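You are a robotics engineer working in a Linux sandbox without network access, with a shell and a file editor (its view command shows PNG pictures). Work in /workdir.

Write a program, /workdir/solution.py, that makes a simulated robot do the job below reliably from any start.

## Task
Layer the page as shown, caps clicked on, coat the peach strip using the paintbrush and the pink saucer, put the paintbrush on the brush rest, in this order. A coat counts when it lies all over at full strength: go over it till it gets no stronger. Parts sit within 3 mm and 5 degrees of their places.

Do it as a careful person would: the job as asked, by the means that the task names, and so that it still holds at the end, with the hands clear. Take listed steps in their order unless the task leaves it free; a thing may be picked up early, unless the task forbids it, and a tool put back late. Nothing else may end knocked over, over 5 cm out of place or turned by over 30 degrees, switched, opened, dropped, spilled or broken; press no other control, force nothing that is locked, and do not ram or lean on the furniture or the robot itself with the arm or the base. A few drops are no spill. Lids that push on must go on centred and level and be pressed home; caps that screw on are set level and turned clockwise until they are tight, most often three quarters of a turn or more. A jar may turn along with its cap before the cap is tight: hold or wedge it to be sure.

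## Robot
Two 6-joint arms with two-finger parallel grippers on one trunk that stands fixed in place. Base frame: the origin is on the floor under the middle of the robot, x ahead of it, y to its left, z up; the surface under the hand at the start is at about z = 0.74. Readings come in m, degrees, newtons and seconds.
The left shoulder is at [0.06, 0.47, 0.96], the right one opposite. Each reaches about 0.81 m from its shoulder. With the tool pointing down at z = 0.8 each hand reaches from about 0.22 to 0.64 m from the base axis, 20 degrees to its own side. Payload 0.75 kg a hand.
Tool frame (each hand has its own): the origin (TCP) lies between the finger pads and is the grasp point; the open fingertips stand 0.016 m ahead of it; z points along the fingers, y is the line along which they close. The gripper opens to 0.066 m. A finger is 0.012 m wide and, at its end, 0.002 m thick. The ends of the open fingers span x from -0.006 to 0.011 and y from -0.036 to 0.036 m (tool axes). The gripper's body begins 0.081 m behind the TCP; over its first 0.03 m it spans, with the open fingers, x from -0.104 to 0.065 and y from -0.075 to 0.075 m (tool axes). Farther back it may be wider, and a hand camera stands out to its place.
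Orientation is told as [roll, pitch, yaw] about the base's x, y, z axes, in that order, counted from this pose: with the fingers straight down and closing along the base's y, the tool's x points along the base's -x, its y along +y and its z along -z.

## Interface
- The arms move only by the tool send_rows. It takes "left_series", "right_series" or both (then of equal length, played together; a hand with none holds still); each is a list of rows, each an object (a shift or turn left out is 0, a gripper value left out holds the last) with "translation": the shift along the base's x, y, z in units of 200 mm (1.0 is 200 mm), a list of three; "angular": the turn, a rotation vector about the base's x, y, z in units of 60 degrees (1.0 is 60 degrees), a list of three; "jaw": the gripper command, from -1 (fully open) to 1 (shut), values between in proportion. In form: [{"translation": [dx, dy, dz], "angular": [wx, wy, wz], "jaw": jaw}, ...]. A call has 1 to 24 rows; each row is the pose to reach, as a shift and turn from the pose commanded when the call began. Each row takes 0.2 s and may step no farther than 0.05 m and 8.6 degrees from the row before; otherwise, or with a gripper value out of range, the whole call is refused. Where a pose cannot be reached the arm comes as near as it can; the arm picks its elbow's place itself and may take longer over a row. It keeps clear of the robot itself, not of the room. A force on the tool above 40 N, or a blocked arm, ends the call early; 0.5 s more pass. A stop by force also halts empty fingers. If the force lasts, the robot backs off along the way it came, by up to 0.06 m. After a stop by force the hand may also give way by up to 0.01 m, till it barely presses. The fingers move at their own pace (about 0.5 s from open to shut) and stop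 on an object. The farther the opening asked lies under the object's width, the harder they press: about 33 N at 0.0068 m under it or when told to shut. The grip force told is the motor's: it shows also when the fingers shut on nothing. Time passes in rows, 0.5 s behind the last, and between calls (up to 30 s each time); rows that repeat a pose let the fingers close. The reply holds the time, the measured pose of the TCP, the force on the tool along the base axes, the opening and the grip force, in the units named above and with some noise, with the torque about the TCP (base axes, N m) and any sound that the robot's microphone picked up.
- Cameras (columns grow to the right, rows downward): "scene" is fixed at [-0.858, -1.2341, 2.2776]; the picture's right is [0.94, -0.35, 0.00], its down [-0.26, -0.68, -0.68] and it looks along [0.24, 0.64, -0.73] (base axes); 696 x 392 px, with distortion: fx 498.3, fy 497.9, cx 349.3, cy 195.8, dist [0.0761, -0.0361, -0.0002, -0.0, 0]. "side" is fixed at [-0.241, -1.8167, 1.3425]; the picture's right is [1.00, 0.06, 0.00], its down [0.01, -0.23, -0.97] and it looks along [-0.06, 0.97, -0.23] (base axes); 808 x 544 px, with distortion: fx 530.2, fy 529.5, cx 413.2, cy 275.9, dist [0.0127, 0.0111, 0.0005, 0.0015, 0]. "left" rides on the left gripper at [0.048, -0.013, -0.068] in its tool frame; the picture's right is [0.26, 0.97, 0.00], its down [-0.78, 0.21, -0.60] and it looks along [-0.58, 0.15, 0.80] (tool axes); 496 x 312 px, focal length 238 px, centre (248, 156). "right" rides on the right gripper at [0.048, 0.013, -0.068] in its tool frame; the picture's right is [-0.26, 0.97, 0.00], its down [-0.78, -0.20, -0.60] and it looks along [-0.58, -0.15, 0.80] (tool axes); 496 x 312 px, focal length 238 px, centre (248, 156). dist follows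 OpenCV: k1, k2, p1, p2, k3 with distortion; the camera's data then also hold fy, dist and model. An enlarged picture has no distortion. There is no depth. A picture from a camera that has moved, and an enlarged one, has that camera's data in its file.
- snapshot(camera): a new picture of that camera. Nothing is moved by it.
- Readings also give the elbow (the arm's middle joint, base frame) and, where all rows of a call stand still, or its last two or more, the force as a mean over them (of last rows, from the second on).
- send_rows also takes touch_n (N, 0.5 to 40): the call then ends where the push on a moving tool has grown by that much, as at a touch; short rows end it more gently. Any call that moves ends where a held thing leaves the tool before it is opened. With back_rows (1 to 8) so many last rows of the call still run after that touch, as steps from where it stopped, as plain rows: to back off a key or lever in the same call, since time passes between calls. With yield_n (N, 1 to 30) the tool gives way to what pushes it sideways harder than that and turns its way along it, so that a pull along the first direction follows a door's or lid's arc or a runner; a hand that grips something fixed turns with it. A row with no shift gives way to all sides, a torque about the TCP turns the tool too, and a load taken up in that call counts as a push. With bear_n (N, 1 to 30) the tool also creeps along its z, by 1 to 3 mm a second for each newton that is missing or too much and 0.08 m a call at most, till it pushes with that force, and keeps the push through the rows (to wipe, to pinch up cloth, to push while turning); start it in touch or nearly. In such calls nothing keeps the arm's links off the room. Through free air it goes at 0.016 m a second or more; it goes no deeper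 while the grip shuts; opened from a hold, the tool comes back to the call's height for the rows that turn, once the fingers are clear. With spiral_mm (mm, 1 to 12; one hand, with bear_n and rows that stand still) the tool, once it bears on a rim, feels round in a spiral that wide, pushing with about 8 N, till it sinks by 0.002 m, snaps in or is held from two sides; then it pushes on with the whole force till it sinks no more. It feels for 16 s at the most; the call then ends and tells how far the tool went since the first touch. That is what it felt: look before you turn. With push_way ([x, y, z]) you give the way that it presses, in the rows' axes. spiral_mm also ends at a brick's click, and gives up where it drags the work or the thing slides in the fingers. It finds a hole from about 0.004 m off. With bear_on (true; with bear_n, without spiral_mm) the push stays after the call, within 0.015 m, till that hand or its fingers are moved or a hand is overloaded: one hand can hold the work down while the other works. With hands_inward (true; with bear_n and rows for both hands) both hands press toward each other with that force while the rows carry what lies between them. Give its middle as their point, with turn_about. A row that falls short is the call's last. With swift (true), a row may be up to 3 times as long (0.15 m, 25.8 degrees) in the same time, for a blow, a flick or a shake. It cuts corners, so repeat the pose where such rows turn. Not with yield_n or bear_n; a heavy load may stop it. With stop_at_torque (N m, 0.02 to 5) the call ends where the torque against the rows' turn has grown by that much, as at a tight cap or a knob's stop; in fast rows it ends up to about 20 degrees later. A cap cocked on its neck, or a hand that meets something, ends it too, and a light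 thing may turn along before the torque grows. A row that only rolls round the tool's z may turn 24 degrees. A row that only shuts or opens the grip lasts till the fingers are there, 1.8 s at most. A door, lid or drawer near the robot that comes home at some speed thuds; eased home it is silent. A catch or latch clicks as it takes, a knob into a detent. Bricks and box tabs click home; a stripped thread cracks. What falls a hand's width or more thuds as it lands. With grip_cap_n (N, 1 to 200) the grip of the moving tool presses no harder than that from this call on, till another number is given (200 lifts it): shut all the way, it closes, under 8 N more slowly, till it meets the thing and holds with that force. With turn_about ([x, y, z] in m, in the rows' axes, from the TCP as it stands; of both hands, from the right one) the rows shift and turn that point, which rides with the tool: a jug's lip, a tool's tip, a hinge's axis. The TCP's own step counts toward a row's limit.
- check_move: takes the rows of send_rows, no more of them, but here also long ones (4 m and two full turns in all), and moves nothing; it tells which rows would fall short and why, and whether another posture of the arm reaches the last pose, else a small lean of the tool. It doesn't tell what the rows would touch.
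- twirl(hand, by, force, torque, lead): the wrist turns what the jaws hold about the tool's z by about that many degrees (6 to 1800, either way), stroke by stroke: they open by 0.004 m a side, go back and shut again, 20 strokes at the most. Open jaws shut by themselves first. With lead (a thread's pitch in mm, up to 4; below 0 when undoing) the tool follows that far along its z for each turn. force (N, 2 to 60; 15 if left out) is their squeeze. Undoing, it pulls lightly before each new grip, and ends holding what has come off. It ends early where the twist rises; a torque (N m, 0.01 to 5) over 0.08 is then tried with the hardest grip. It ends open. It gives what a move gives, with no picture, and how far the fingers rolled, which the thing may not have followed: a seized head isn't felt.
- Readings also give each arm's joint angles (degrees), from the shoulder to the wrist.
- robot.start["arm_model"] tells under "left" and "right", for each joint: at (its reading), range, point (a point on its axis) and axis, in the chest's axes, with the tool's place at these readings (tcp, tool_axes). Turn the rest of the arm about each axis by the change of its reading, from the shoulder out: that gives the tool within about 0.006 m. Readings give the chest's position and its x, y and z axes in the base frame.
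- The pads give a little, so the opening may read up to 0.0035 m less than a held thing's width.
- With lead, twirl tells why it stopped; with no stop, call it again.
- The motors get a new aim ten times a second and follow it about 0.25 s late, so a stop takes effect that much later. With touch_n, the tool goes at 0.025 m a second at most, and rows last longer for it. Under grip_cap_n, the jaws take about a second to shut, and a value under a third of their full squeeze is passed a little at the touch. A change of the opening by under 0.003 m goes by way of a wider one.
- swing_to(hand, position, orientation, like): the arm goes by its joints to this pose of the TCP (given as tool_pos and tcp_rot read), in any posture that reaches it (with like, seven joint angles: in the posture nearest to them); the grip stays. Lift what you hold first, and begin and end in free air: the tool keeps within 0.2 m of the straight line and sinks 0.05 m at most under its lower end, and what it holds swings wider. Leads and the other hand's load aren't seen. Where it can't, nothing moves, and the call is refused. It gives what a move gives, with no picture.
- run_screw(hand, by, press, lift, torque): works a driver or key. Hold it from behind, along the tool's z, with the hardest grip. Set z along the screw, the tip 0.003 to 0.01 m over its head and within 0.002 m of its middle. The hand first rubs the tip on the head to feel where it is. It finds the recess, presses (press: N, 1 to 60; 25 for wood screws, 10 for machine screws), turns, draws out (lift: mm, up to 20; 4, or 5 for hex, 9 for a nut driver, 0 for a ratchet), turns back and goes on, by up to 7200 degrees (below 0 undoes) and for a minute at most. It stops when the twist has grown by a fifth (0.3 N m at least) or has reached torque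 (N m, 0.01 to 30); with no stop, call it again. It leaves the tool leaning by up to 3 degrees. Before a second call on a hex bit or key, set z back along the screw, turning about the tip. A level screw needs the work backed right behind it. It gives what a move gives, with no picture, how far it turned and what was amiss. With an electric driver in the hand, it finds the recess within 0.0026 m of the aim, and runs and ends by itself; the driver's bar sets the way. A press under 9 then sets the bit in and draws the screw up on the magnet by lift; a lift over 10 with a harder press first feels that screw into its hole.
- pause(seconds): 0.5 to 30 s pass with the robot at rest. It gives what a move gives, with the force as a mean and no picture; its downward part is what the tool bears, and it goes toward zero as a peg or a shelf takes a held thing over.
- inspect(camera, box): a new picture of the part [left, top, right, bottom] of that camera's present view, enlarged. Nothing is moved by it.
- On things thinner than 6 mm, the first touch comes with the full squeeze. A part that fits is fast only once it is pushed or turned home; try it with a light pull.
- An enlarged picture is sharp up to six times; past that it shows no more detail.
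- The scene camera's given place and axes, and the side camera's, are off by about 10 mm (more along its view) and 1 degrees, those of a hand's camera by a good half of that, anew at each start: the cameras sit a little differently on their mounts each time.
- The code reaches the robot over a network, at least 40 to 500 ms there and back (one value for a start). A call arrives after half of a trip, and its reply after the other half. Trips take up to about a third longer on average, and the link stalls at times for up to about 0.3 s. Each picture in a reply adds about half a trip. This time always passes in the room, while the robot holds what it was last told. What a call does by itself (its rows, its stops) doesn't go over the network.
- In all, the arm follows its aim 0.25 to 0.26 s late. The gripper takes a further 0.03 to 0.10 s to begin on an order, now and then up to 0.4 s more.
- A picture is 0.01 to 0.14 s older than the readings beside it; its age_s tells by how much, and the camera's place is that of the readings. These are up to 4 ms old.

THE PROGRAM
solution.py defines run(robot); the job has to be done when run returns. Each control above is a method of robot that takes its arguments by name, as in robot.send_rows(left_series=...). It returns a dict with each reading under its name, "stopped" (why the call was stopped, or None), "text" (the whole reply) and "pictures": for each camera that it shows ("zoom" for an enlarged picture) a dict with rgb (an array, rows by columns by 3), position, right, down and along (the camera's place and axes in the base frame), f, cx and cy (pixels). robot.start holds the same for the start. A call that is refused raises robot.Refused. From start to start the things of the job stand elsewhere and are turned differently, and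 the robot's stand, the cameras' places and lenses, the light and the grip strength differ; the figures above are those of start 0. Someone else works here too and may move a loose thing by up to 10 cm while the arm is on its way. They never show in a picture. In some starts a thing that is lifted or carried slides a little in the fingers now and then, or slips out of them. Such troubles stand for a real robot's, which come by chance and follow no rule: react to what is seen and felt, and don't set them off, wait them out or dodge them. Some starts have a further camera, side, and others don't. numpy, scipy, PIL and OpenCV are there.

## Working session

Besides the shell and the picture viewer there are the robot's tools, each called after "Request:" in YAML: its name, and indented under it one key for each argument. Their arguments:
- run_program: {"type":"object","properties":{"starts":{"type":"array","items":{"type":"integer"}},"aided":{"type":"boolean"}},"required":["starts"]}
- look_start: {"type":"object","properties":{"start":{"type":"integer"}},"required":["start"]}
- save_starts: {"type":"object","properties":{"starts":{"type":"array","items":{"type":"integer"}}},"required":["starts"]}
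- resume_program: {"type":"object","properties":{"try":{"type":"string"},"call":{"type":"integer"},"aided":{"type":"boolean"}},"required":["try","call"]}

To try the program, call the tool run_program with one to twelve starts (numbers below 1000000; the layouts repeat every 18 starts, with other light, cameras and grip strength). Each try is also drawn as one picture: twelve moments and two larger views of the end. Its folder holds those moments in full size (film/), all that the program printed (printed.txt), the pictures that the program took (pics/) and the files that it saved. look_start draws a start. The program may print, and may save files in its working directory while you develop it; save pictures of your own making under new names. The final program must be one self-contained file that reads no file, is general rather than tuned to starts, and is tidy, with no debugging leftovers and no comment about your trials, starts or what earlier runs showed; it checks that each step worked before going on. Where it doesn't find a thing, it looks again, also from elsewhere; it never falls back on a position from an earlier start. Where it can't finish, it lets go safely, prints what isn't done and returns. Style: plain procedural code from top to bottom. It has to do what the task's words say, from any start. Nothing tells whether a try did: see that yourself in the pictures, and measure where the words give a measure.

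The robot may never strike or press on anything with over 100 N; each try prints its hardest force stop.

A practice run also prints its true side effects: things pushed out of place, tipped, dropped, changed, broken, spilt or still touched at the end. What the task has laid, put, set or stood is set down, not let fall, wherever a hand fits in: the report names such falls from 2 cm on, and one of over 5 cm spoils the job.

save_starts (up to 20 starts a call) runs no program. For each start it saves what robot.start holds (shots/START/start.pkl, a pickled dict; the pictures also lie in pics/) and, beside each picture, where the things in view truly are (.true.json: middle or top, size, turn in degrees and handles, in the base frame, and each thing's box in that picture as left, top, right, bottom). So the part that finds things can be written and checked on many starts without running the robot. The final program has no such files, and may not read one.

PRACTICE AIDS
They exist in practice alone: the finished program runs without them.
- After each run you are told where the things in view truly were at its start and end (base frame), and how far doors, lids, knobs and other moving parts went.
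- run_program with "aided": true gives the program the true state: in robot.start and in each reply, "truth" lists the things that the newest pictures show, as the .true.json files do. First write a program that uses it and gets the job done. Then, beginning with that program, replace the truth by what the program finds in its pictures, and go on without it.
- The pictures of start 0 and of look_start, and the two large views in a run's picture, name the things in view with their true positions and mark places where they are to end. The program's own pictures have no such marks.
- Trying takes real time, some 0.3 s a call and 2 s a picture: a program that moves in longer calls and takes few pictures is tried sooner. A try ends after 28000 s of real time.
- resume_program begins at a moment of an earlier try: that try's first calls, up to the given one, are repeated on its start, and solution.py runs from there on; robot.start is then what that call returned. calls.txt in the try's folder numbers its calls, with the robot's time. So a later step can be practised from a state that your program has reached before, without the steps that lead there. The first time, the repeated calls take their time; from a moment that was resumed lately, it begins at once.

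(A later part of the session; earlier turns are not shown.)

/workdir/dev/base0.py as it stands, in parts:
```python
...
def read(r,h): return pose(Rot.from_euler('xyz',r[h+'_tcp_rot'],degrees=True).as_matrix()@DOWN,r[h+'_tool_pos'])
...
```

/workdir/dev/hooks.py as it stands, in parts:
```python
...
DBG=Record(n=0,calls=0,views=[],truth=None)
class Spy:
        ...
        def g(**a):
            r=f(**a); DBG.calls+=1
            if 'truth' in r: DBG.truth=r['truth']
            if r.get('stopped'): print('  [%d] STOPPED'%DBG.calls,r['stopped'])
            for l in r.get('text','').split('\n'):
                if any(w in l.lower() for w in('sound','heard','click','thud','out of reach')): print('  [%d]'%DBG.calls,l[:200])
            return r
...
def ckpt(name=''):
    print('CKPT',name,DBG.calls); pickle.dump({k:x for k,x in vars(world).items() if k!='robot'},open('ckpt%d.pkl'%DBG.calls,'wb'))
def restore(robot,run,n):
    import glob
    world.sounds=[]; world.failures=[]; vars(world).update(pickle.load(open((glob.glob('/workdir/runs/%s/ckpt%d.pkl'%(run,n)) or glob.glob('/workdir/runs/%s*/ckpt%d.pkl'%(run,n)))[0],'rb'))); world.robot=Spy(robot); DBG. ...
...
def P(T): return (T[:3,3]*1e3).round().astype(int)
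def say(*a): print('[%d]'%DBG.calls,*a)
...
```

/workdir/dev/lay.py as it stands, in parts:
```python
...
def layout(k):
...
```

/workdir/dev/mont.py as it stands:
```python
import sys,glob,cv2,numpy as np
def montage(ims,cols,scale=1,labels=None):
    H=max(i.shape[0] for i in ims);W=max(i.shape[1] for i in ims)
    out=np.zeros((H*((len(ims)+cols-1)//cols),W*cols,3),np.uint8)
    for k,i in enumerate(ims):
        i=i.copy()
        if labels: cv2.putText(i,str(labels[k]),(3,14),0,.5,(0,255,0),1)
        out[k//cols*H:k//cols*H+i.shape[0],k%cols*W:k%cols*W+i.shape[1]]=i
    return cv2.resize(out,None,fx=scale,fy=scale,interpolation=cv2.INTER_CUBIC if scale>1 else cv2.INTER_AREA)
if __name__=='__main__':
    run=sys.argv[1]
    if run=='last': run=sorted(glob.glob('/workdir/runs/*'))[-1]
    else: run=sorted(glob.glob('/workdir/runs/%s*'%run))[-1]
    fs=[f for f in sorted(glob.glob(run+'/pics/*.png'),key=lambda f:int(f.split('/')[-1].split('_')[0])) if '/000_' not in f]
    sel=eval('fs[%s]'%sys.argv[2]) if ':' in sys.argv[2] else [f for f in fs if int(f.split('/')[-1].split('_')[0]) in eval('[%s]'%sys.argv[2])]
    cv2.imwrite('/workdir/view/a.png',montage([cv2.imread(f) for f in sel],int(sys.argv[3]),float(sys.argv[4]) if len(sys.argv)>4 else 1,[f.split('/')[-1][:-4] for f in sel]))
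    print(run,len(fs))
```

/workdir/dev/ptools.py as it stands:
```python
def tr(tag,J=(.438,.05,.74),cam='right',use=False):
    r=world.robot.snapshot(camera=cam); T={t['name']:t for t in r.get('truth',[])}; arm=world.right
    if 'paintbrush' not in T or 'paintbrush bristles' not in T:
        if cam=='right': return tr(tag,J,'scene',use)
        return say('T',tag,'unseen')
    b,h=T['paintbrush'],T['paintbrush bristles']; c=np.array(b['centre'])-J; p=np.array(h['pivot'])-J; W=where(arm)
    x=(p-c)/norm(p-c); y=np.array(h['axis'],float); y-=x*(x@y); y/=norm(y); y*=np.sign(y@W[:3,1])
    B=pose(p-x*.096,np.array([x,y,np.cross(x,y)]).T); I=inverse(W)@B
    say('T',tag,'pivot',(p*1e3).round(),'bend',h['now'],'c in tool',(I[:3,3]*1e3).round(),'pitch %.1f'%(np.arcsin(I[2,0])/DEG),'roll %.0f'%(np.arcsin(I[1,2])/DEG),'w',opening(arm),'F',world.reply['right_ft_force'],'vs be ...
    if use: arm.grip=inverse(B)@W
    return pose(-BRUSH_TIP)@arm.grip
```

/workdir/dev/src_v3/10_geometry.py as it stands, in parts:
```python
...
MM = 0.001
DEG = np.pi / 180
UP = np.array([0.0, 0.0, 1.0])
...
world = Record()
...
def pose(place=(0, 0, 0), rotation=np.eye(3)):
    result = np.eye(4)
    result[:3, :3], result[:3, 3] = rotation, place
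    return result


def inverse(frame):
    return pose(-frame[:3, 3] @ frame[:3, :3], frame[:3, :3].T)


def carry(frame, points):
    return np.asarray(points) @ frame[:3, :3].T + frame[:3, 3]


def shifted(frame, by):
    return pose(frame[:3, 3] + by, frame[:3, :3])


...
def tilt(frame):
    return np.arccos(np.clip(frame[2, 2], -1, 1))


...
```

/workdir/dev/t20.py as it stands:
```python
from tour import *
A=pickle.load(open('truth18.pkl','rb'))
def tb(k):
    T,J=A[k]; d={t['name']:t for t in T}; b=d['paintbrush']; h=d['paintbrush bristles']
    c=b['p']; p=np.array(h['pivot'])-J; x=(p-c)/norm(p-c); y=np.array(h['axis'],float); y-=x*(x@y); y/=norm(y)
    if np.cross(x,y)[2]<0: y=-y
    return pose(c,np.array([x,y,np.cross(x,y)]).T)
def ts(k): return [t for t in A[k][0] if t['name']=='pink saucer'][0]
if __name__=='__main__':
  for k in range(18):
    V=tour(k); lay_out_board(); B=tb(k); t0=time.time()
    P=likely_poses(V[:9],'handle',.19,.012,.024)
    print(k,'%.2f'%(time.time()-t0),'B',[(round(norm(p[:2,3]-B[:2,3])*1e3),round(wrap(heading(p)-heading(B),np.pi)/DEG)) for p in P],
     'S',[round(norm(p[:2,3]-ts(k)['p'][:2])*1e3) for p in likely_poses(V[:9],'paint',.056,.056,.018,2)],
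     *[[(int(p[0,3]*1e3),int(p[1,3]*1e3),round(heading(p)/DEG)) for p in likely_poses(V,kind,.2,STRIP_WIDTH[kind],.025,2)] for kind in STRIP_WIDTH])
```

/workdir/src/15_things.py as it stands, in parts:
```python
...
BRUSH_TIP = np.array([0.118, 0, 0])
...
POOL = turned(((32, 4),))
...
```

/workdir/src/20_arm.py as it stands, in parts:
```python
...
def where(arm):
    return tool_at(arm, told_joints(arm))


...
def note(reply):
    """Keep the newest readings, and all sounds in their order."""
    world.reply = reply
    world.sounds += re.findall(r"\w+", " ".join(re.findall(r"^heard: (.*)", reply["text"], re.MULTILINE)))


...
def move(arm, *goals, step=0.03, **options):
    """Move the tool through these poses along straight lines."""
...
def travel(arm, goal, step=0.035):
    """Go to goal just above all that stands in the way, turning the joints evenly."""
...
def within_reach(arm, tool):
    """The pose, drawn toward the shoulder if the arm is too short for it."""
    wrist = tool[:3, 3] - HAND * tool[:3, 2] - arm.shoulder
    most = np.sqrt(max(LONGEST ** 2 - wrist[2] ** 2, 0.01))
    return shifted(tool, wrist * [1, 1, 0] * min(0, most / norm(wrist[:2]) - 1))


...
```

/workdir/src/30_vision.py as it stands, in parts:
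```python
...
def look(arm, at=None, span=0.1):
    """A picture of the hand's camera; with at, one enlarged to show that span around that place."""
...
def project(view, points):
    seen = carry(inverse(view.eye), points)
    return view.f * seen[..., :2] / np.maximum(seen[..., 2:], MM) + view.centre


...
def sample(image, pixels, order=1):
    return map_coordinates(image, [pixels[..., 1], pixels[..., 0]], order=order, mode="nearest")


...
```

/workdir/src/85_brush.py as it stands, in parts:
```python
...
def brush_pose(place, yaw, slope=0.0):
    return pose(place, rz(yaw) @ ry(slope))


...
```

View /workdir/view/a.png

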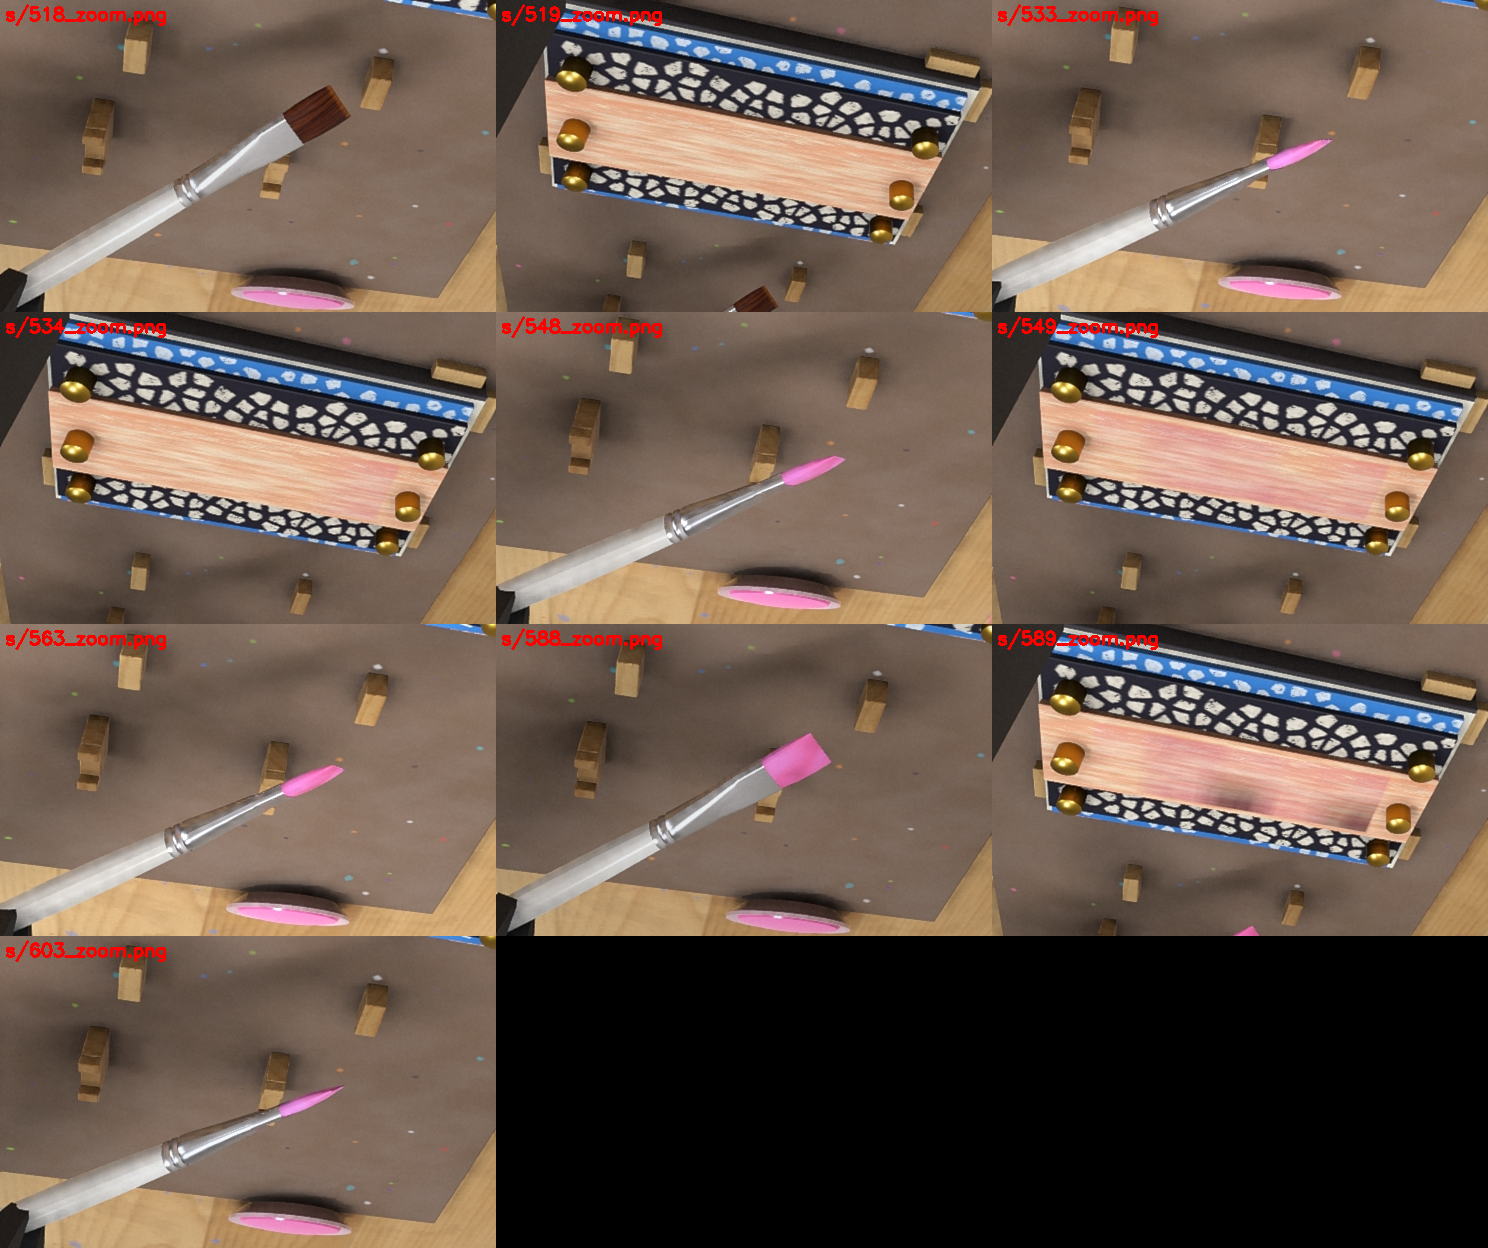

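```bash
cd /workdir; for r in 033 034 035; do echo == $r; tail -42 runs/${r}_start0/solution.py | cut -c1-260 | tail -28; cut -c1-200 runs/${r}_start0/printed.txt | tail -22; done; cat dev/t26.py
```

```text
== 033
        print('   T',tag,'pivot',(p*1e3).round(),'bend',h['now'],'in tool: c',(carry(Ti,c)*1e3).round(),'p',(carry(Ti,p)*1e3).round(),'ax',(np.array(h['axis'])@W[:3,:3]).round(2),'w',opening(world.right))
        x=(p-c)/norm(p-c); y=np.array(h['axis'],float); y-=x*(x@y); y/=norm(y); y*=np.sign(y@W[:3,1])
        return inverse(pose(p-x*.096,np.array([x,y,np.cross(x,y)]).T))@W
    else: print('   T',tag,'unseen')
XS,YS=np.arange(-.099,.1,.002),np.arange(-.027,.028,.002)
def pink(arm):
    v=look(arm,[0,0,.033],.26); top,shown=from_above(v,XS,YS,.033); return top
def tint(top): return np.log((top[...,2]+1)/(top[...,1]+1))
def run(robot):
    restore(robot,'023',115); DBG.calls=142; L,R=world.left,world.right; arm=R; arm.jaw=.03; swing(arm,told_joints(arm))
    B2=pose([-.024,-.235,.030]); G=hand_pose([-.015,0,.009],0,45*DEG)
    travel(arm,shifted(B2@G,.03*UP)); move(arm,shifted(B2@G,.004*UP),step=.015); settle(arm,B2@G); set_jaw(arm,0,200)
    move(arm,shifted(B2@G,.08*UP)); G=tr('lifted','right')
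    travel(L,hand_pose([.0,.19,.17],-90*DEG,-5*DEG)); v=look(L); sight(v); t0=pink(L); print('rgb',t0[20:80,4:-4].mean((0,1)))
    S=np.array([.056,-.43,0]); world.G=G; world.t0=t0; ckpt()
    def dip():
        travel(arm,brush_at(S+[0,0,.04],20,55)@G,.2); move(arm,brush_at(S+[0,0,.013],20,55)@G,step=.01); tr('dip','right'); world.reply=world.robot.pause(seconds=1)
        move(arm,brush_at(S+[0,0,.08],20,55)@G)
    dip()
    for k in range(6):
        T=brush_at([.03,0,.028],45,35)@G
        travel(arm,shifted(T,.02*UP),.2 if k==0 else .1); move(arm,T,step=.01); 
        if k<2: print('slack',slack(arm,T)); tr('touch','left')
        T=brush_at([-.06,0,.028],45,35)@G; move(arm,T,step=.01)
        if k<2: tr('end','left')
        move(arm,shifted(T,.03*UP),shifted(T,[0,-.1,.05])); t=tint(pink(L))-tint(t0)
        print(k,'across',(t[30:60].mean(0)[::2]*100).round().astype(int),'along',(t[:,11:17].mean(1)[::5]*100).round().astype(int))
    ckpt()
   T lifted pivot [  72. -236.  111.] bend 0.1 in tool: c [-4.  0. 17.] p [-73.  -0.  83.] ax [-0.34  0.88 -0.34] w 0.0085
  [153] sight left True [-1.3  1.8 -0.9] [0.31 0.26 0.06] left [-1.4  1.6 -0.8] [0.25 0.26 0.06]
rgb [253.5706 241.8574 211.928 ]
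CKPT  154
   T dip pivot [  44. -433.   31.] bend -30.6 in tool: c [-3.  1. 16.] p [-72.   1.  84.] ax [-0.33  0.88 -0.35] w 0.0085
slack 0.3855210517360885
   T touch pivot [ 17. -13.  42.] bend -10.5 in tool: c [-3. -1. 16.] p [-73.  -0.  83.] ax [-0.33  0.88 -0.35] w 0.0085
   T end pivot [-72. -13.  41.] bend -14.5 in tool: c [-3. -0. 16.] p [-73.  -1.  83.] ax [-0.33  0.88 -0.35] w 0.0085
0 across [-4  2  2 -3 -1 -2 -1 -1 -2 -2  1  1  2 -4] along [-5 -3 -4  3  1  3  2  0  1 -2 -4 -2  2  2  0 -4 -5 -5 -3 -2]
slack 0.3855210517360885
   T touch pivot [ 16. -11.  42.] bend -11.1 in tool: c [-3.  0. 16.] p [-73.  -0.  83.] ax [-0.34  0.88 -0.35] w 0.0085
   T end pivot [-73. -12.  40.] bend -17.1 in tool: c [-4. -0. 16.] p [-73.  -0.  82.] ax [-0.33  0.88 -0.34] w 0.0085
1 across [-3  8  7  1  2  2  3  3  0  1  4  5  7 -3] along [-6 -7 -5  3  1  3  2  0  3  4  2  3  5  4  1 -4 -6 -5 -4 -2]
2 across [-2 12 11  3  5  4  5  5  2  3  7  8 10 -3] along [-5 -3 -4  4  2  4  3  1  5  7  5  7  7  5  2 -4 -5 -5 -3 -2]
3 across [-2 13 12  2  3  1  3  4  2  4  8  9 12 -3] along [-6 -8 -4  4  2  4  4  2  7  6  3  2  1 -1 -3 -5 -5 -5 -4 -2]
4 across [-3 13 11  0  0 -1  1  1  1  3  7  9 12 -3] along [-6 -5 -4  4  2  2  0 -2  1  4  3  2  1  0 -3 -5 -5 -5 -3 -2]
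5 across [-3 13 11  1  0 -1  1  1  1  3  7  9 13 -3] along [-6 -7 -4  4  2  2 -1 -3  1  4  3  2  1 -1 -3 -5 -6 -5 -4 -2]
CKPT  193
== 034
    if 'paintbrush' in T and 'paintbrush bristles' in T:
        b,h=T['paintbrush'],T['paintbrush bristles']; c=np.array(b['centre'])-J; p=np.array(h['pivot'])-J
        W=where(world.right); Ti=inverse(W)
        print('   T',tag,'pivot',(p*1e3).round(),'bend',h['now'],'in tool: c',(carry(Ti,c)*1e3).round(),'p',(carry(Ti,p)*1e3).round(),'ax',(np.array(h['axis'])@W[:3,:3]).round(2),'w',opening(world.right))
        x=(p-c)/norm(p-c); y=np.array(h['axis'],float); y-=x*(x@y); y/=norm(y); y*=np.sign(y@W[:3,1])
        return inverse(pose(p-x*.096,np.array([x,y,np.cross(x,y)]).T))@W
    else: print('   T',tag,'unseen')
XS,YS=np.arange(-.099,.1,.002),np.arange(-.027,.028,.002)
def pink(arm):
    v=look(arm,[0,0,.033],.26); top,shown=from_above(v,XS,YS,.033); return top
def tint(top): return np.log((top[...,2]+1)/(top[...,1]+1))
def run(robot):
    restore(robot,'033',193); L,R=world.left,world.right; arm=R; G=world.G
    S=np.array([.056,-.43,0])
    travel(arm,brush_at([0,-.02,.06],45,35)@G,.1); look(L,[0,-.02,.06],.1)
    def dip():
        travel(arm,brush_at(S+[0,0,.04],20,55)@G,.2); move(arm,brush_at(S+[0,0,.015],20,55)@G,step=.01)
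        move(arm,brush_at(S+[0,0,.08],20,55)@G)
    for r in range(3):
      dip()
      for k,y in enumerate((-.012,.012)):
        T=brush_at([.06,y,.029],45,33)@G; print('slack',slack(arm,T))
        travel(arm,shifted(T,.02*UP),.2 if k==0 else .1); move(arm,T,step=.01); 
        T=brush_at([-.062,y,.029],45,33)@G; move(arm,T,step=.01)
        move(arm,shifted(T,.03*UP),shifted(T,[0,-.1,.05])); pink(L)
    tr('end','left'); travel(arm,brush_at(S+[0,.1,.08],20,55)@G,.2); pink(L)
    travel(L,hand_pose([-.06,.03,.15],-20*DEG,-5*DEG)); sight(look(L)); pink(L)
    world.robot.inspect(camera='scene',box=[470,135,540,180]); ckpt()
slack 0.3966578268971783
slack 0.315605165003804
slack 0.3966578268971783
slack 0.315605165003804
slack 0.3966578268971783
slack 0.315605165003804
   T end pivot [ -76. -101.   92.] bend 0.1 in tool: c [-3. -0. 16.] p [-73.  -0.  82.] ax [-0.33  0.88 -0.35] w 0.0085
  [239] sight left True [-0.2 -1.  -0.5] [-0.21 -0.03 -0.04] left [-0.3 -0.8 -0.3] [-0.2   0.   -0.04]
CKPT  241
== 035
        b,h=T['paintbrush'],T['paintbrush bristles']; c=np.array(b['centre'])-J; p=np.array(h['pivot'])-J
        W=where(world.right); Ti=inverse(W)
        print('   T',tag,'pivot',(p*1e3).round(),'bend',h['now'],'in tool: c',(carry(Ti,c)*1e3).round(),'p',(carry(Ti,p)*1e3).round(),'ax',(np.array(h['axis'])@W[:3,:3]).round(2),'w',opening(world.right))
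        x=(p-c)/norm(p-c); y=np.array(h['axis'],float); y-=x*(x@y); y/=norm(y); y*=np.sign(y@W[:3,1])
        return inverse(pose(p-x*.096,np.array([x,y,np.cross(x,y)]).T))@W
    else: print('   T',tag,'unseen')
XS,YS=np.arange(-.099,.1,.002),np.arange(-.027,.028,.002)
def pink(arm):
    v=look(arm,[0,0,.033],.26); top,shown=from_above(v,XS,YS,.033); return top
def tint(top): return np.log((top[...,2]+1)/(top[...,1]+1))
def run(robot):
    restore(robot,'034',241); L,R=world.left,world.right; arm=R; G=world.G
    S=np.array([.056,-.43,0])
    travel(L,hand_pose([.0,.19,.17],-90*DEG,-5*DEG)); v=look(L); sight(v)
    def dip():
        travel(arm,brush_at(S+[0,0,.04],20,55)@G,.2); move(arm,brush_at(S+[0,0,.013],20,55)@G,step=.01); tr('dip','right'); world.reply=world.robot.pause(seconds=1)
        move(arm,brush_at(S+[0,0,.08],20,55)@G)
    for k,y in enumerate((0,0,0,0,0,0)):
        if k in (2,4): dip()
        T=brush_at([.06,y,.026],45,35)@G
        travel(arm,shifted(T,.02*UP),.2 if k%2==0 else .1); move(arm,T,step=.01)
        if k%2==0: tr('a','left')
        T=brush_at([0,y,.026],45,35)@G; move(arm,T,step=.01)
        if k%2==0: tr('b','left')
        T=brush_at([-.062,y,.026],45,35)@G; move(arm,T,step=.01)
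        if k%2==0: tr('c','left')
        move(arm,shifted(T,.03*UP),shifted(T,[0,-.1,.05])); pink(L)
    ckpt()
  [243] sight left True [-1.2  1.9 -0.6] [ 0.3   0.28 -0.02] left [-1.4  1.7 -0.6] [ 0.25  0.27 -0.01]
   T a pivot [ 46. -13.  42.] bend -11.5 in tool: c [-3. -0. 16.] p [-72.  -0.  82.] ax [-0.33  0.87 -0.35] w 0.0085
   T b pivot [-14. -11.  36.] bend -29.2 in tool: c [-3.  0. 16.] p [-73.   0.  82.] ax [-0.33  0.87 -0.35] w 0.0085
   T c pivot [-74. -12.  40.] bend -15.0 in tool: c [-4. -0. 16.] p [-74.  -0.  82.] ax [-0.33  0.87 -0.35] w 0.0085
   T dip pivot [  45. -431.   32.] bend -29.5 in tool: c [-2.  1. 17.] p [-73.   1.  82.] ax [-0.33  0.87 -0.36] w 0.0085
   T a pivot [ 48. -10.  42.] bend -10.1 in tool: c [-3. -1. 16.] p [-74.   0.  82.] ax [-0.32  0.88 -0.35] w 0.0085
   T b pivot [-12. -11.  39.] bend -18.1 in tool: c [-3. -0. 16.] p [-74.   0.  82.] ax [-0.33  0.87 -0.35] w 0.0085
   T c pivot [-73. -12.  40.] bend -15.8 in tool: c [-3. -1. 16.] p [-74.  -1.  81.] ax [-0.32  0.87 -0.36] w 0.0085
   T dip pivot [  45. -434.   32.] bend -27.2 in tool: c [-2.  1. 16.] p [-73.   1.  82.] ax [-0.33  0.88 -0.35] w 0.0085
   T a pivot [ 48. -10.  42.] bend -8.7 in tool: c [-3. -0. 16.] p [-74.  -1.  82.] ax [-0.33  0.87 -0.36] w 0.0085
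   T b pivot [-11. -13.  39.] bend -18.6 in tool: c [-3. -1. 16.] p [-74.  -0.  81.] ax [-0.32  0.88 -0.35] w 0.0085
   T c pivot [-75. -10.  41.] bend -13.0 in tool: c [-3.  0. 15.] p [-74.  -0.  81.] ax [-0.33  0.87 -0.35] w 0.0085
CKPT  298
from lib import *
XS,YS=np.arange(-.104,.1041,.0005),np.arange(-.034,.0341,.0005)
ims=[]
for run,ns in (('033',[154,166,173,178,183,188,193]),('034',[203,208,216,221,229,234,240]),('035',[252,258,272,278,292,298])):
    for n in ns:
        d=pickle.load(open(rundir(run)+'/v%04d.pkl'%n,'rb'))
        a=d['arm']; vars(a).setdefault('held',None); world.reply={a.name+'_gripper_width':d['width']}
        v=view_of(a,d['picture']); top,shown=from_above(v,XS,YS,.033)
        im=np.ascontiguousarray(top.transpose(1,0,2)[...,::-1].clip(0,255).astype(np.uint8)); cv2.putText(im,str(n),(3,14),0,.5,(0,255,255),1); ims.append(im)
        print(n,v.rgb.shape,top[150:250,50:86].mean((0,1)).round(), top[150:250,25:35].mean((0,1)).round())
show(ims,4)
```

```bash
cd /workdir/dev; python3 t26.py
```

```text
154 (312, 496, 3) [254. 244. 215.] [253. 238. 206.]
166 (312, 496, 3) [254. 214. 185.] [253. 205. 178.]
173 (312, 496, 3) [231. 181. 163.] [229. 170. 158.]
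178 (312, 496, 3) [244. 187. 172.] [238. 170. 165.]
183 (312, 496, 3) [203. 154. 140.] [161. 110. 107.]
188 (312, 496, 3) [201. 152. 136.] [147. 100.  95.]
193 (312, 496, 3) [195. 148. 132.] [143.  97.  93.]
203 (312, 496, 3) [213. 162. 145.] [157. 106. 102.]
208 (312, 496, 3) [191. 145. 130.] [140.  94.  91.]
216 (312, 496, 3) [185. 140. 125.] [136.  92.  88.]
221 (312, 496, 3) [190. 145. 129.] [140.  95.  91.]
229 (312, 496, 3) [200. 152. 136.] [147.  99.  96.]
234 (312, 496, 3) [211. 160. 144.] [155. 105. 101.]
240 (312, 496, 3) [174. 131. 116.] [134.  91.  88.]
252 (312, 496, 3) [194. 148. 131.] [155. 107. 102.]
258 (312, 496, 3) [195. 149. 132.] [158. 109. 104.]
272 (312, 496, 3) [211. 161. 143.] [171. 118. 113.]
278 (312, 496, 3) [193. 148. 131.] [156. 108. 103.]
292 (312, 496, 3) [209. 159. 141.] [168. 117. 112.]
298 (312, 496, 3) [196. 150. 133.] [159. 110. 105.]
```

View /workdir/view/a.png

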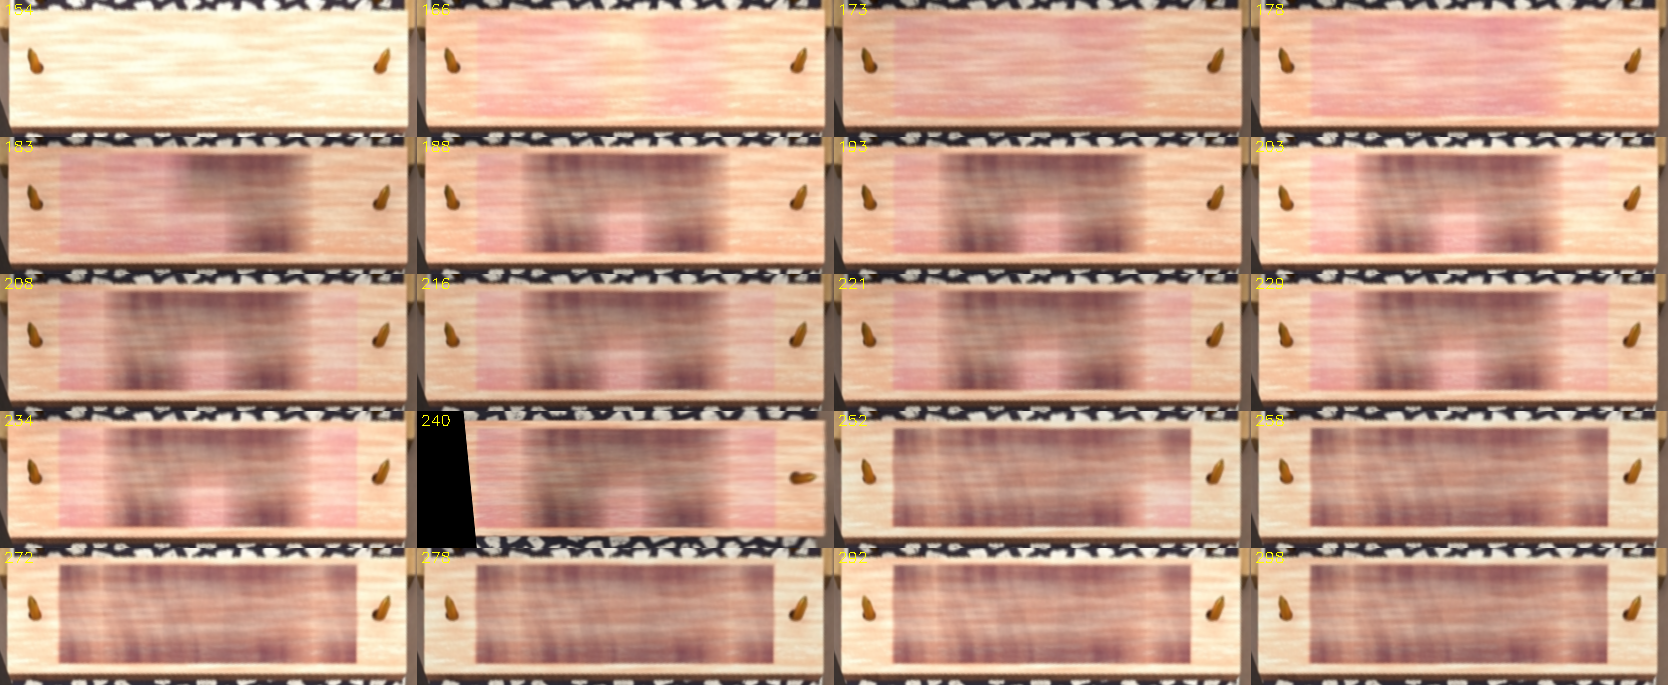

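```bash
cd /workdir; cat > dev/x25.py <<'E'
exec(open('/workdir/dev/ptools.py').read()) if 0 else None
DBG.deep=1; DBG.most=0
def pinkness():
    arm=world.right
    travel(arm, within_reach(arm, brush_pose([0.03, -0.11, 0.06], 30 * DEG, 25 * DEG) @ pose(-BRUSH_TIP) @ arm.grip))
    hold=tr('shown',use=True); B=where(arm)@inverse(arm.grip)
    v=look(world.left,carry(B,[.085,0,0]),.2); px=project(v,carry(B,[[x,y,0] for x in (.102,.106,.11) for y in(-.005,0,.005)]))
    c=np.median([sample(v.rgb[...,k],px) for k in range(3)],axis=1); say('bristles',c.round()); return hold,c[2]>1.1*c[1]
def run(robot):
    restore(robot,'048',519); arm=world.right
    hold,p=pinkness()
    pool=carry(world.saucer.pose,POOL).mean(0); say(pool,P(world.saucer.pose),tilt(world.saucer.pose)/DEG)
    for slope,z,wait,rub in ((35,6,2,0),(35,6,0,8),(45,4,0,0),(55,4,0,0),(55,4,2,0),(55,4,0,8)):
        tip=brush_pose(pool-z*MM*UP,10*DEG,slope*DEG); say('TRY',slope,z,wait,rub)
        travel(arm,shifted(tip@hold,.025*UP)); move(arm,tip@hold,step=.005); tr('dipped')
        if wait: note(world.robot.pause(seconds=wait))
        if rub: move(arm,*[shifted(tip@hold,[0,b*rub*MM,0]) for b in (1,-1,1,-1,0)],step=.005)
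        move(arm,shifted(where(arm),.035*UP)); hold,p=pinkness()
        if p: break
    ckpt()
E
cat dev/mk.sh; cat dev/ptools.py dev/x25.py > dev/x25b.py; sed -i '/^exec(open/d' dev/x25b.py; dev/mk.sh x25b
```

```text
#!/bin/bash
# mk.sh [experiment] : assemble solution.py
cd /workdir; if [ -z "$1" ]; then cat src/*.py > solution.py; else cat src/*.py dev/hooks.py dev/$1.py > solution.py; fi; python3 -c "import ast;ast.parse(open('solution.py').read())"
```

Request:
resume_program:
  try: "048_start0"
  call: 519
  aided: true

```text
start 0: the program ran to its end; ended at 879 s after 19 calls; force stops 0; side effects: page brush is still touched; picture: runs/049_start0/film.png
truly, at the start (base frame, m): blue strip middle [0.44, 0.275, 0.763], turned -90.0 degrees; blue strip middle [0.44, -0.1, 0.763], turned -90.0 degrees; black strip middle [0.44, 0.355, 0.763], turned -90.0 degrees; black strip middle [0.44, 0.425, 0.763], turned -90.0 degrees; peach strip middle [0.44, 0.188, 0.763], turned -90.0 degrees; post cap middle [0.461, -0.264, 0.755], turned 53.0 degrees; post cap middle [0.576, -0.062, 0.755], turned -141.0 degrees; post cap middle [0.283, 0.088, 0.747], turned 86.0 degrees; post cap middle [0.49, -0.226, 0.755], turned -106.0 degrees; post cap middle [0.407, -0.405, 0.746], turned 103.0 degrees; paintbrush middle [0.514, -0.193, 0.769], turned 171.0 degrees; pink saucer middle [0.496, -0.38, 0.753], turned 12.0 degrees; brush rest top [0.415, -0.185, 0.765], turned 90.0 degrees; paintbrush bristles middle [0.41, -0.177, 0.773], turned to 0.1 degrees (shut -45.0, open 45.0); journal with brass posts middle [0.44, 0.05, 0.765], turned -90.0 degrees; brown work board middle [0.44, 0.05, 0.755], turned -90.0 degrees
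truly, at the end (base frame, m): blue strip middle [0.438, 0.09, 0.763], turned -90.0 degrees; blue strip middle [0.438, 0.01, 0.763], turned -90.0 degrees; black strip middle [0.439, 0.09, 0.767], turned -90.0 degrees; black strip middle [0.438, 0.009, 0.767], turned -90.0 degrees; peach strip middle [0.438, 0.051, 0.771], turned -90.0 degrees; post cap middle [0.353, 0.01, 0.776], turned 99.0 degrees; post cap middle [0.525, 0.01, 0.776], turned -26.0 degrees; post cap middle [0.353, 0.05, 0.78], turned 127.0 degrees; post cap middle [0.353, 0.09, 0.776], turned -73.0 degrees; paintbrush middle [0.375, -0.113, 0.853], turned 31.0 degrees; pink saucer middle [0.496, -0.381, 0.753], turned 12.0 degrees; brush rest top [0.414, -0.185, 0.765], turned 90.0 degrees; paintbrush bristles middle [0.457, -0.065, 0.81], turned to 0.1 degrees (shut -45.0, open 45.0); journal with brass posts middle [0.439, 0.05, 0.765], turned -90.0 degrees; brown work board middle [0.44, 0.05, 0.755], turned -90.0 degrees; leaflet middle [0.751, 0.047, 0.873], turned -83.0 degrees
truly, parts that move: paintbrush bristles turns from -45 (shut) to 45 (open) degrees: 0.1 at the start, -27.2 to 0.1 on the way, 0.1 at the end
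[521] T shown pivot [  13. -119.   70.] bend 0.1 c in tool [-14.  -1.  29.] pitch 40.2 roll -31 w 0.0083 F [0.3, 0.5, 0.1] vs belief [-0.2  0.1  0.1  0.2  0.3  0.3]
[522] bristles [95. 46. 33.]
[522] [ 0.0553 -0.4292  0.0181] [  55 -429   14] 8.479964918906067
[522] TRY 35 6 2 0
[525] T dipped pivot [  42. -430.   26.] bend -25.6 c in tool [-14.  -1.  29.] pitch 37.8 roll -31 w 0.0083 F [1.2, 0.8, -0.3] vs belief [ 0.1  0.1  0.1  0.1 -2.1  1. ]
[529] T shown pivot [  14. -115.   73.] bend 0.1 c in tool [-13.  -1.  29.] pitch 37.6 roll -31 w 0.0083 F [0.2, 1.0, -0.4] vs belief [-0.6 -0.  -0.1  0.1 -2.4  0.9]
[530] bristles [99. 49. 36.]
[530] TRY 35 6 0 8
[533] T dipped pivot [  41. -430.   26.] bend -27.0 c in tool [-14.  -0.  28.] pitch 36.7 roll -31 w 0.0083 F [1.7, 0.5, 0.0] vs belief [ 0.3  0.9  1.  -0.4 -0.7  0.5]
[537] T shown pivot [  12. -119.   73.] bend 0.1 c in tool [-15.  -1.  27.] pitch 37.0 roll -31 w 0.0083 F [-0.2, 0.2, -0.3] vs belief [ 0.1  0.5  1.7 -0.4 -0.4  0.4]
[538] bristles [230. 168. 232.]
CKPT  538
```

```bash
cd /workdir; cat src/40*; cat dev/t27.py dev/lib.py dev/lay.py dev/ed.py; python3 - <<'E'
import json,glob
for k in range(18):
    T={}
    for f in glob.glob('/workdir/shots/%d/pics/*.true.json'%k):
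        for t in json.load(open(f)): T[t['name']]=t
    b,h,s,j=T['paintbrush'],T.get('paintbrush bristles',{}),T['pink saucer'],T['journal with brass posts']
    print(k,j['centre'][:2],'brush',[round(a-c,3) for a,c in zip(b['centre'],j['centre'][:2]+[.74])],b['yaw'],b.get('tilt'),h.get('axis'),'saucer',[round(a-c,3) for a,c in zip(s['centre'],j['centre'][:2]+[.74])],s.get('tilt'))
E
```

```text
# ---------------------------------------------------------------- calibration

TOUR = {"left": ((-0.14, 0.25, 0.20, 0, -10), (-0.13, 0.10, 0.13, 35, 5), (-0.07, 0.14, 0.13, -50, 15),
                 (0.0, 0.04, 0.22, -25, 0), (-0.08, 0.02, 0.12, -45, 30), (-0.14, 0.02, 0.2, -15, -15)),
        "right": ((-0.13, -0.05, 0.22, 10, -12), (-0.13, -0.06, 0.11, -20, 5), (-0.07, -0.07, 0.12, 50, 25),
                  (0.08, -0.12, 0.2, 25, -10), (0.02, -0.26, 0.2, 80, -20), (0.08, -0.38, 0.22, 0, -20),
                  (-0.13, -0.42, 0.22, 0, -20), (-0.17, -0.47, 0.18, 60, -25), (-0.13, -0.24, 0.22, 0, -20))}


def find_board(view):
    """Match the pattern of page and strips to the view. Returns the move from where it was expected."""
    cell = 0.005
    xs, ys = np.arange(-0.4, 0.9, cell), np.arange(-0.9, 0.9, cell)
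    top, shown = from_above(view, xs, ys, PAGE_TOP)
    red, green, blue = cv2.split(cv2.blur(top, (3, 3)))
    level = np.median(green[shown]) if shown.any() else 128
    classes = np.dstack([blue - red > 8, (blue > level) & (abs(red - blue) < 0.16 * red),
                         (green < level) & (red > blue) & (red < 1.75 * blue)])
    classes = ((classes - 0.4) * shown[..., None]).astype(np.float32)
    best = (-np.inf, None)
    for yaw in np.arange(-18, 19, 3) * DEG:
        pattern = np.zeros((110, 190, 3), np.float32)
        layers = [(world.board, (0, 0, 0.4)), (world.page, (0, 1, 0))]
        for thing, weight in layers + [(s, (2 * (s.kind == "blue"), 0, 0)) for s in world.strips]:
            cells = carry(pose(rotation=rz(yaw)) @ thing.pose, thing.points)[:, 1::-1] / cell + [95, 55]
            cv2.fillConvexPoly(pattern, cv2.convexHull(cells.round().astype(np.int32)), weight)
        _, score, _, (column, row) = cv2.minMaxLoc(cv2.matchTemplate(classes, pattern, cv2.TM_CCORR))
        if score > best[0]:
            best = (score, pose([xs[row + 55], ys[column + 95], 0], rz(yaw)))
    return best[1]


def landmarks():
    loose = (world.left.held, world.right.held)
    return [world.board, world.page] + [s for s in world.strips if s.kind != "black" and not s.lost and s not in loose]


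def sight(view, reach=6, doubt=spread(3, 1), least=60):
    """Find the camera's true pose from the landmarks, and calibrate the arm anew with it."""
    fit = align([(view, thing) for thing in landmarks()], view.eye, doubt, reach, [world.board, world.page, *world.strips])
    if fit.count < least or fit.share < 0.35:
        return False
    unsure = np.linalg.inv(fit.information / 4 + np.diag(doubt ** -2))
    view.arm.sightings.append((view.q, inverse(fit.moved) @ view.eye, unsure))
    calibrate(view.arm)
    place_view(view)
    return True


def calibrate(arm):
    """Fit the joints' offsets, the shoulder's place and the camera's mount to all sightings, the newest above all."""
    weights = [np.linalg.inv(np.linalg.cholesky(unsure + np.diag(spread(0.5, 0.12) ** 2)))
               for _, _, unsure in arm.sightings[:-1]]
    weights.append(np.linalg.inv(np.linalg.cholesky(arm.sightings[-1][2] + np.diag(spread(0.15, 0.06) ** 2))))
    height = arm.base[2] - TABLE_HEIGHT

    seen_mount, mount_weight = arm.seen_mount

    def misses(x):
        mount = seen_mount @ nudge(x[9:])
        found = [weight @ difference(eye, shifted(forward(arm.side, q + x[:6]), x[6:9]) @ mount)
                 for (q, eye, _), weight in zip(arm.sightings, weights)]
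        return np.r_[np.concatenate(found), x[:6] / (3 * DEG), (x[8] - height) / 0.005, mount_weight @ x[9:]]

    x, trust = np.r_[arm.offsets, arm.shoulder, difference(seen_mount, arm.mount)], np.ones(6 * len(weights) + 13)
    for _ in range(6):
        now = misses(x)
        slopes = np.array([misses(x + step) - now for step in np.eye(len(x)) * 1e-5]).T / 1e-5
        step = np.linalg.lstsq(slopes * trust[:, None], -now * trust, rcond=None)[0]
        x = x + step
        trust[:-13] = np.repeat((1 + (misses(x)[:-13].reshape(-1, 6) ** 2).sum(1) / 20) ** -0.5, 6)
        if abs(step).max() < 1e-4 and trust.min() > 0.7:
            break
    arm.offsets, arm.shoulder, arm.mount = x[:6], x[6:9], seen_mount @ nudge(x[9:])


def fit_mount(arm, views):
    """Find where the camera sits on the hand from the outlines of the fingers at several openings."""
    best = None
    for shift in np.vstack([np.zeros(3), np.eye(3), -np.eye(3)]) * 8 * MM:
        arm.mount = shifted(arm.told_mount, shift)
        pairs = [(place_view(view), body("finger", view.tool, finger_points(view.width, side, FINGER_TIP, FINGER_WAIST)))
                 for view in views for side in (-1, 1)]
        fit = align(pairs, views[0].eye, spread(8, 0.7), 30)
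        if best is None or fit.count > best[0].count:
            best = (fit, inverse(views[0].tool) @ inverse(fit.moved) @ views[0].eye)
        if fit.share > 0.85:
            break
    fit, arm.mount = best
    arm.seen_mount = (arm.mount, np.linalg.cholesky(fit.information + np.diag(spread(8, 0.7) ** -2)).T)
    return fit.share > 0.7


def find_self(arm, view):
    """A sighting for an arm that isn't calibrated yet."""
    if arm.sightings and sight(view, 13, spread(20, 3), 80):
        return True
    view.eye = inverse(find_board(view)) @ view.eye
    return sight(view, 13, spread(30, 6), 100)


def tour(arm):
    """Views of this arm's half of the table, from several sides."""
    make_way(arm)
    arm.jaw, views = WIDEST, []
    for x, y, z, yaw, pitch in TOUR[arm.name]:
        travel(arm, within_reach(arm, hand_pose([x, y, z], yaw * DEG, pitch * DEG)))
        views.append(look(arm))
        find_self(arm, views[-1])
    return [place_view(view) for view in views]


def calibrate_arm(arm):
    """Find the board and the arm's own errors. Returns the views taken on the way."""
    make_way(arm)
    for ahead, across in ((0.27, 0.42), (0.33, 0.42), (0.27, 0.28), (0.33, 0.55), (0.22, 0.5)):
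        travel(arm, hand_pose(arm.shoulder + [ahead, across * arm.side, 0.0]))
        views = []
        for width in (0.012, 0.038, WIDEST):
            set_jaw(arm, width)
            views.append(look(arm))
        if fit_mount(arm, views) and find_self(arm, place_view(views[-1])):
            break
    else:
        raise Trouble("the %s camera doesn't find the board" % arm.name)
    views = views[-1:] + tour(arm)
    if len(arm.sightings) < 4:
        raise Trouble("the %s camera loses sight of the board" % arm.name)
    return [place_view(view) for view in views]
from t23 import *
world.failures=[]
for k in range(18):
    setup(k); world.failures=[]; t0=time.time(); G=painting_grips()
    g=best(G); print(k,A[k][1],[(g.x,round(g.score,1)) for g in G[::3]],g and [(round(bearing(e.tip[:,0])/DEG),round(tilt(e.tip)/DEG),round(e.score,1)) for e in stroke_ends(pose(-BRUSH_TIP)@g.tool)],'%.1f'%(time.time()-t0))
import glob,json,pickle,sys,time,__main__
exec(''.join(open(f).read() for f in sorted(glob.glob('/workdir/src/*.py'))))
import sys,types
_m=types.ModuleType('rec'); _m.Record=Record; Record.__module__='rec'; sys.modules['rec']=_m
from mont import montage
def heading(f): return bearing(f[:,0])
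np.set_printoptions(precision=4,suppress=True,linewidth=200)
def draw(view,things,covers=None,sc=1,fingers=False,reach=3):
    im=cv2.resize(view.rgb[...,::-1].clip(0,255).astype(np.uint8),None,fx=sc,fy=sc,interpolation=cv2.INTER_CUBIC)
    for t in things:
        for u in outline(view,carry(t.pose,t.points),5/sc)[1]: cv2.circle(im,tuple(np.int32((u+.5)*sc)),0 if sc>1 else 1,(0,255,0),-1)
        if covers is not None:
            for u in trace(view,t,t.pose,reach,covers)[1]: cv2.circle(im,tuple(np.int32((u+.5)*sc)),1,(0,0,255),-1)
    if fingers: e=cv2.Canny(cv2.resize(view.fingers.astype(np.uint8)*255,None,fx=sc,fy=sc),50,100)>0; im[e]=(255,0,255)
    cv2.putText(im,str(getattr(view,'n','')),(3,14),0,.5,(0,255,255),1)
    return im
def rundir(run): return (glob.glob('/workdir/runs/%s'%run) or sorted(glob.glob('/workdir/runs/%s*'%run)))[-1]
def loadview(run,n,arm=None):
    d=pickle.load(open(rundir(run)+'/v%04d.pkl'%n,'rb'))
    if d.get('world'): vars(world).update(d['world'])
    a=arm or d['arm']; vars(a).setdefault('held',None); world.reply={a.name+'_gripper_width':d['width']}; v=view_of(a,d['picture']); v.n=n; v.truth=d['truth']; return v
def nums(run): return [int(f[-8:-4]) for f in sorted(glob.glob(rundir(run)+'/v*.pkl'))]
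def show(ims,cols=3,sc=1,name='a'): cv2.imwrite('/workdir/view/%s.png'%name,montage(ims,cols,sc))
def showcal(arm): print(arm.name,'off',(arm.offsets/DEG).round(2),'sh',arm.shoulder.round(4),'mount',((arm.mount-arm.told_mount)[:3,3]*1e3).round(1),(turn_vector(arm.mount[:3,:3]@arm.told_mount[:3,:3].T)/DEG).round(2))
def six(d): return np.r_[d[:3]*1e3,d[3:]/DEG].round(2)
import json,glob,numpy as np
def layout(k):
    T={}
    for s in [d for d in glob.glob('/workdir/shots/*') if int(d.split('/')[-1])%18==k]:
        for f in glob.glob(s+'/pics/*.true.json'):
            d=json.load(open(f))
            for t in (d if isinstance(d,list) else d['things']):
                c=t.get('centre') or t.get('top')
                if not any(n==t['name'] and np.linalg.norm(np.array(p)-c)<.004 for n,p in T): T[(t['name'],tuple(c))]=t
    return list(T.values())
if __name__=='__main__':
  for k in range(18):
    L=layout(k); J=np.array([t['centre'] for t in L if 'journal' in t['name']][0]); J[2]=.74
    f=lambda t:'(%d,%d,%d)'%tuple(((np.array(t['centre'])-J)*1e3).round())
    g=lambda n:[t for t in L if t['name']==n]
    print(k,J[:2],'caps',' '.join(f(t)+('t%d'%t['tilt'] if t['tilt']>3 else '') for t in g('post cap')),'| brush',' '.join(f(t)+'y%d t%d'%(t['yaw'],t['tilt']) for t in g('paintbrush')),'| sau',' '.join(f(t)+'t%d'%t['tilt'] for t in g('pink saucer')),'| leaf',' '.join(f(t)+'y%d t%d %s'%(t['yaw'],t['tilt'],t['size']) for t in g('leaflet')), set(t['name'] for t in L)-{'post cap','paintbrush','pink saucer','leaflet','blue strip','black strip','peach strip','brush rest','paintbrush bristles','journal with brass posts','brown work board'} or '')
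def sub(p,a,b):
    import glob
    p=glob.glob('/workdir/src/'+p+'*')[0]; s=open(p).read(); assert s.count(a)>=1,(p,a); open(p,'w').write(s.replace(a,b))
def cut(p,a):
    import glob
    p=glob.glob('/workdir/src/'+p+'*')[0]; s=open(p).read(); open(p,'w').write(s[:s.index(a)])
def add(p,t):
    import glob
    open(glob.glob('/workdir/src/'+p+'*')[0],'a').write(t)
def func(p,name,new):
    import glob,re
    p=glob.glob('/workdir/src/'+p+'*')[0]; s=open(p).read(); m=re.search(r'^def %s\(.*?(?=^\S|\Z)(?<!^def )'%name,s,re.S|re.M)
    i=s.index('def %s('%name); m=re.compile(r'\n\n\n(?=\S)|\n*\Z').search(s,i); open(p,'w').write(s[:i]+new.strip('\n')+s[m.start():])Traceback (most recent call last):
  File "<stdin>", line 5, in <module>
TypeError: string indices must be integers, not 'str'
```

```bash
cd /workdir/dev; cat t23.py; python3 - <<'E'
from lay import *
for k in range(18):
    L=layout(k); g=lambda n:[t for t in L if t['name']==n][0]; J=np.array(g('journal with brass posts')['centre']); J[2]=.74
    b,h,s=g('paintbrush'),g('paintbrush bristles'),g('pink saucer')
    print(k,J[:2],'brush',((b['centre']-J)*1e3).round(),b['yaw'],b['tilt'],h['axis'],'saucer',((s['centre']-J)*1e3).round(),s['tilt'],len([t for t in L if t['name']=='post cap']))
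E
```

```text
from t20 import *
def P(T): return (T[:3,3]*1e3).round().astype(int).tolist()
def yp(T):
    yaw=bearing(T[:,1])-np.pi/2; return '%d/%d'%(round(wrap(yaw)/DEG),round(np.arcsin(T[:3,2]@rz(yaw)[:,0])/DEG))
def take(plan): plan.arm.held=plan.thing; plan.arm.grip=inverse(plan.thing.pose)@plan.tool; print(' ',plan.arm.name[0].upper(),plan.thing.kind,P(plan.thing.pose)[:2],yp(plan.tool),'%.1f'%plan.score,end='')
def set_down(arm,tool,w):
    t=arm.held; t.pose=tool@inverse(arm.grip); arm.held=None; print(' ->',P(t.pose),yp(tool),'tilt %d'%(tilt(t.pose)/DEG),end=';')
    if t.kind=='cap': t.pose=pose([*t.pose[:2,3],.015]) if tilt(t.pose)<.8 else pose([*t.pose[:2,3],.016],rz(bearing(t.pose[:,2]))@ry(np.pi/2))
def see_brush(*a): pass
def check_cap(c): c.checked=True
def move_strip(plan): take(plan); plan.arm.held=None; plan.thing.pose=plan.seat; print(' ->',P(plan.seat)[1],end=';')
def seat_cap(plan,post): take(plan); plan.arm.held=None; plan.thing.pose=shifted(post.pose,.006*UP); post.cap=plan.thing; print(' => %s %.1f'%(yp(plan.way.tool),plan.way.above*1e3),end=';')
import lib
for f in (take,set_down,see_brush,check_cap,move_strip,seat_cap): setattr(lib,f.__name__,f)
def setup(k):
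    V=tour(k); world.failures=[]; lay_out_board()
    for a in (world.left,world.right): a.held=None
    find(world.brush,V[:9]); find(world.saucer,V[:9])
    for t in A[k][0]:
        if t['name']=='post cap': world.caps.append(body('cap',pose(t['p'],rz({0:np.pi,1:np.pi-.12,3:-np.pi/2}.get(k,0))@ry(t['tilt']*DEG)),CAP,checked=True))
if __name__=='__main__':
  for k in map(int,sys.argv[1:]):
    setup(k); print('==',k,A[k][1],len(world.caps))
    for step,a in [(clear_brush,())]+[(lay_layer,(i,)) for i in range(3)]+[(cap_post,(p,)) for p in world.posts]:
        t0=time.time()
        try: step(*a)
        except Trouble as e: print('TROUBLE',e,end='')
        print(' (%.1fs)'%(time.time()-t0),end='\n' if step is not lay_layer else '')
0 [0.44 0.05] brush [  74. -242.   29.] 171.0 3 [-0.15, -0.99, 0.01] saucer [  56. -430.   13.] 14 6
1 [0.49 0.  ] brush [ -23. -235.   30.] 0.0 1 [0.0, 1.0, 0.0] saucer [  85. -388.   15.] 0 6
2 [0.49 0.  ] brush [ -89. -204.   24.] -145.0 9 [0.57, -0.82, 0.05] saucer [ 126. -378.   15.] 0 6Traceback (most recent call last):
  File "<stdin>", line 4, in <module>
  File "<stdin>", line 3, in <lambda>
IndexError: list index out of range
```

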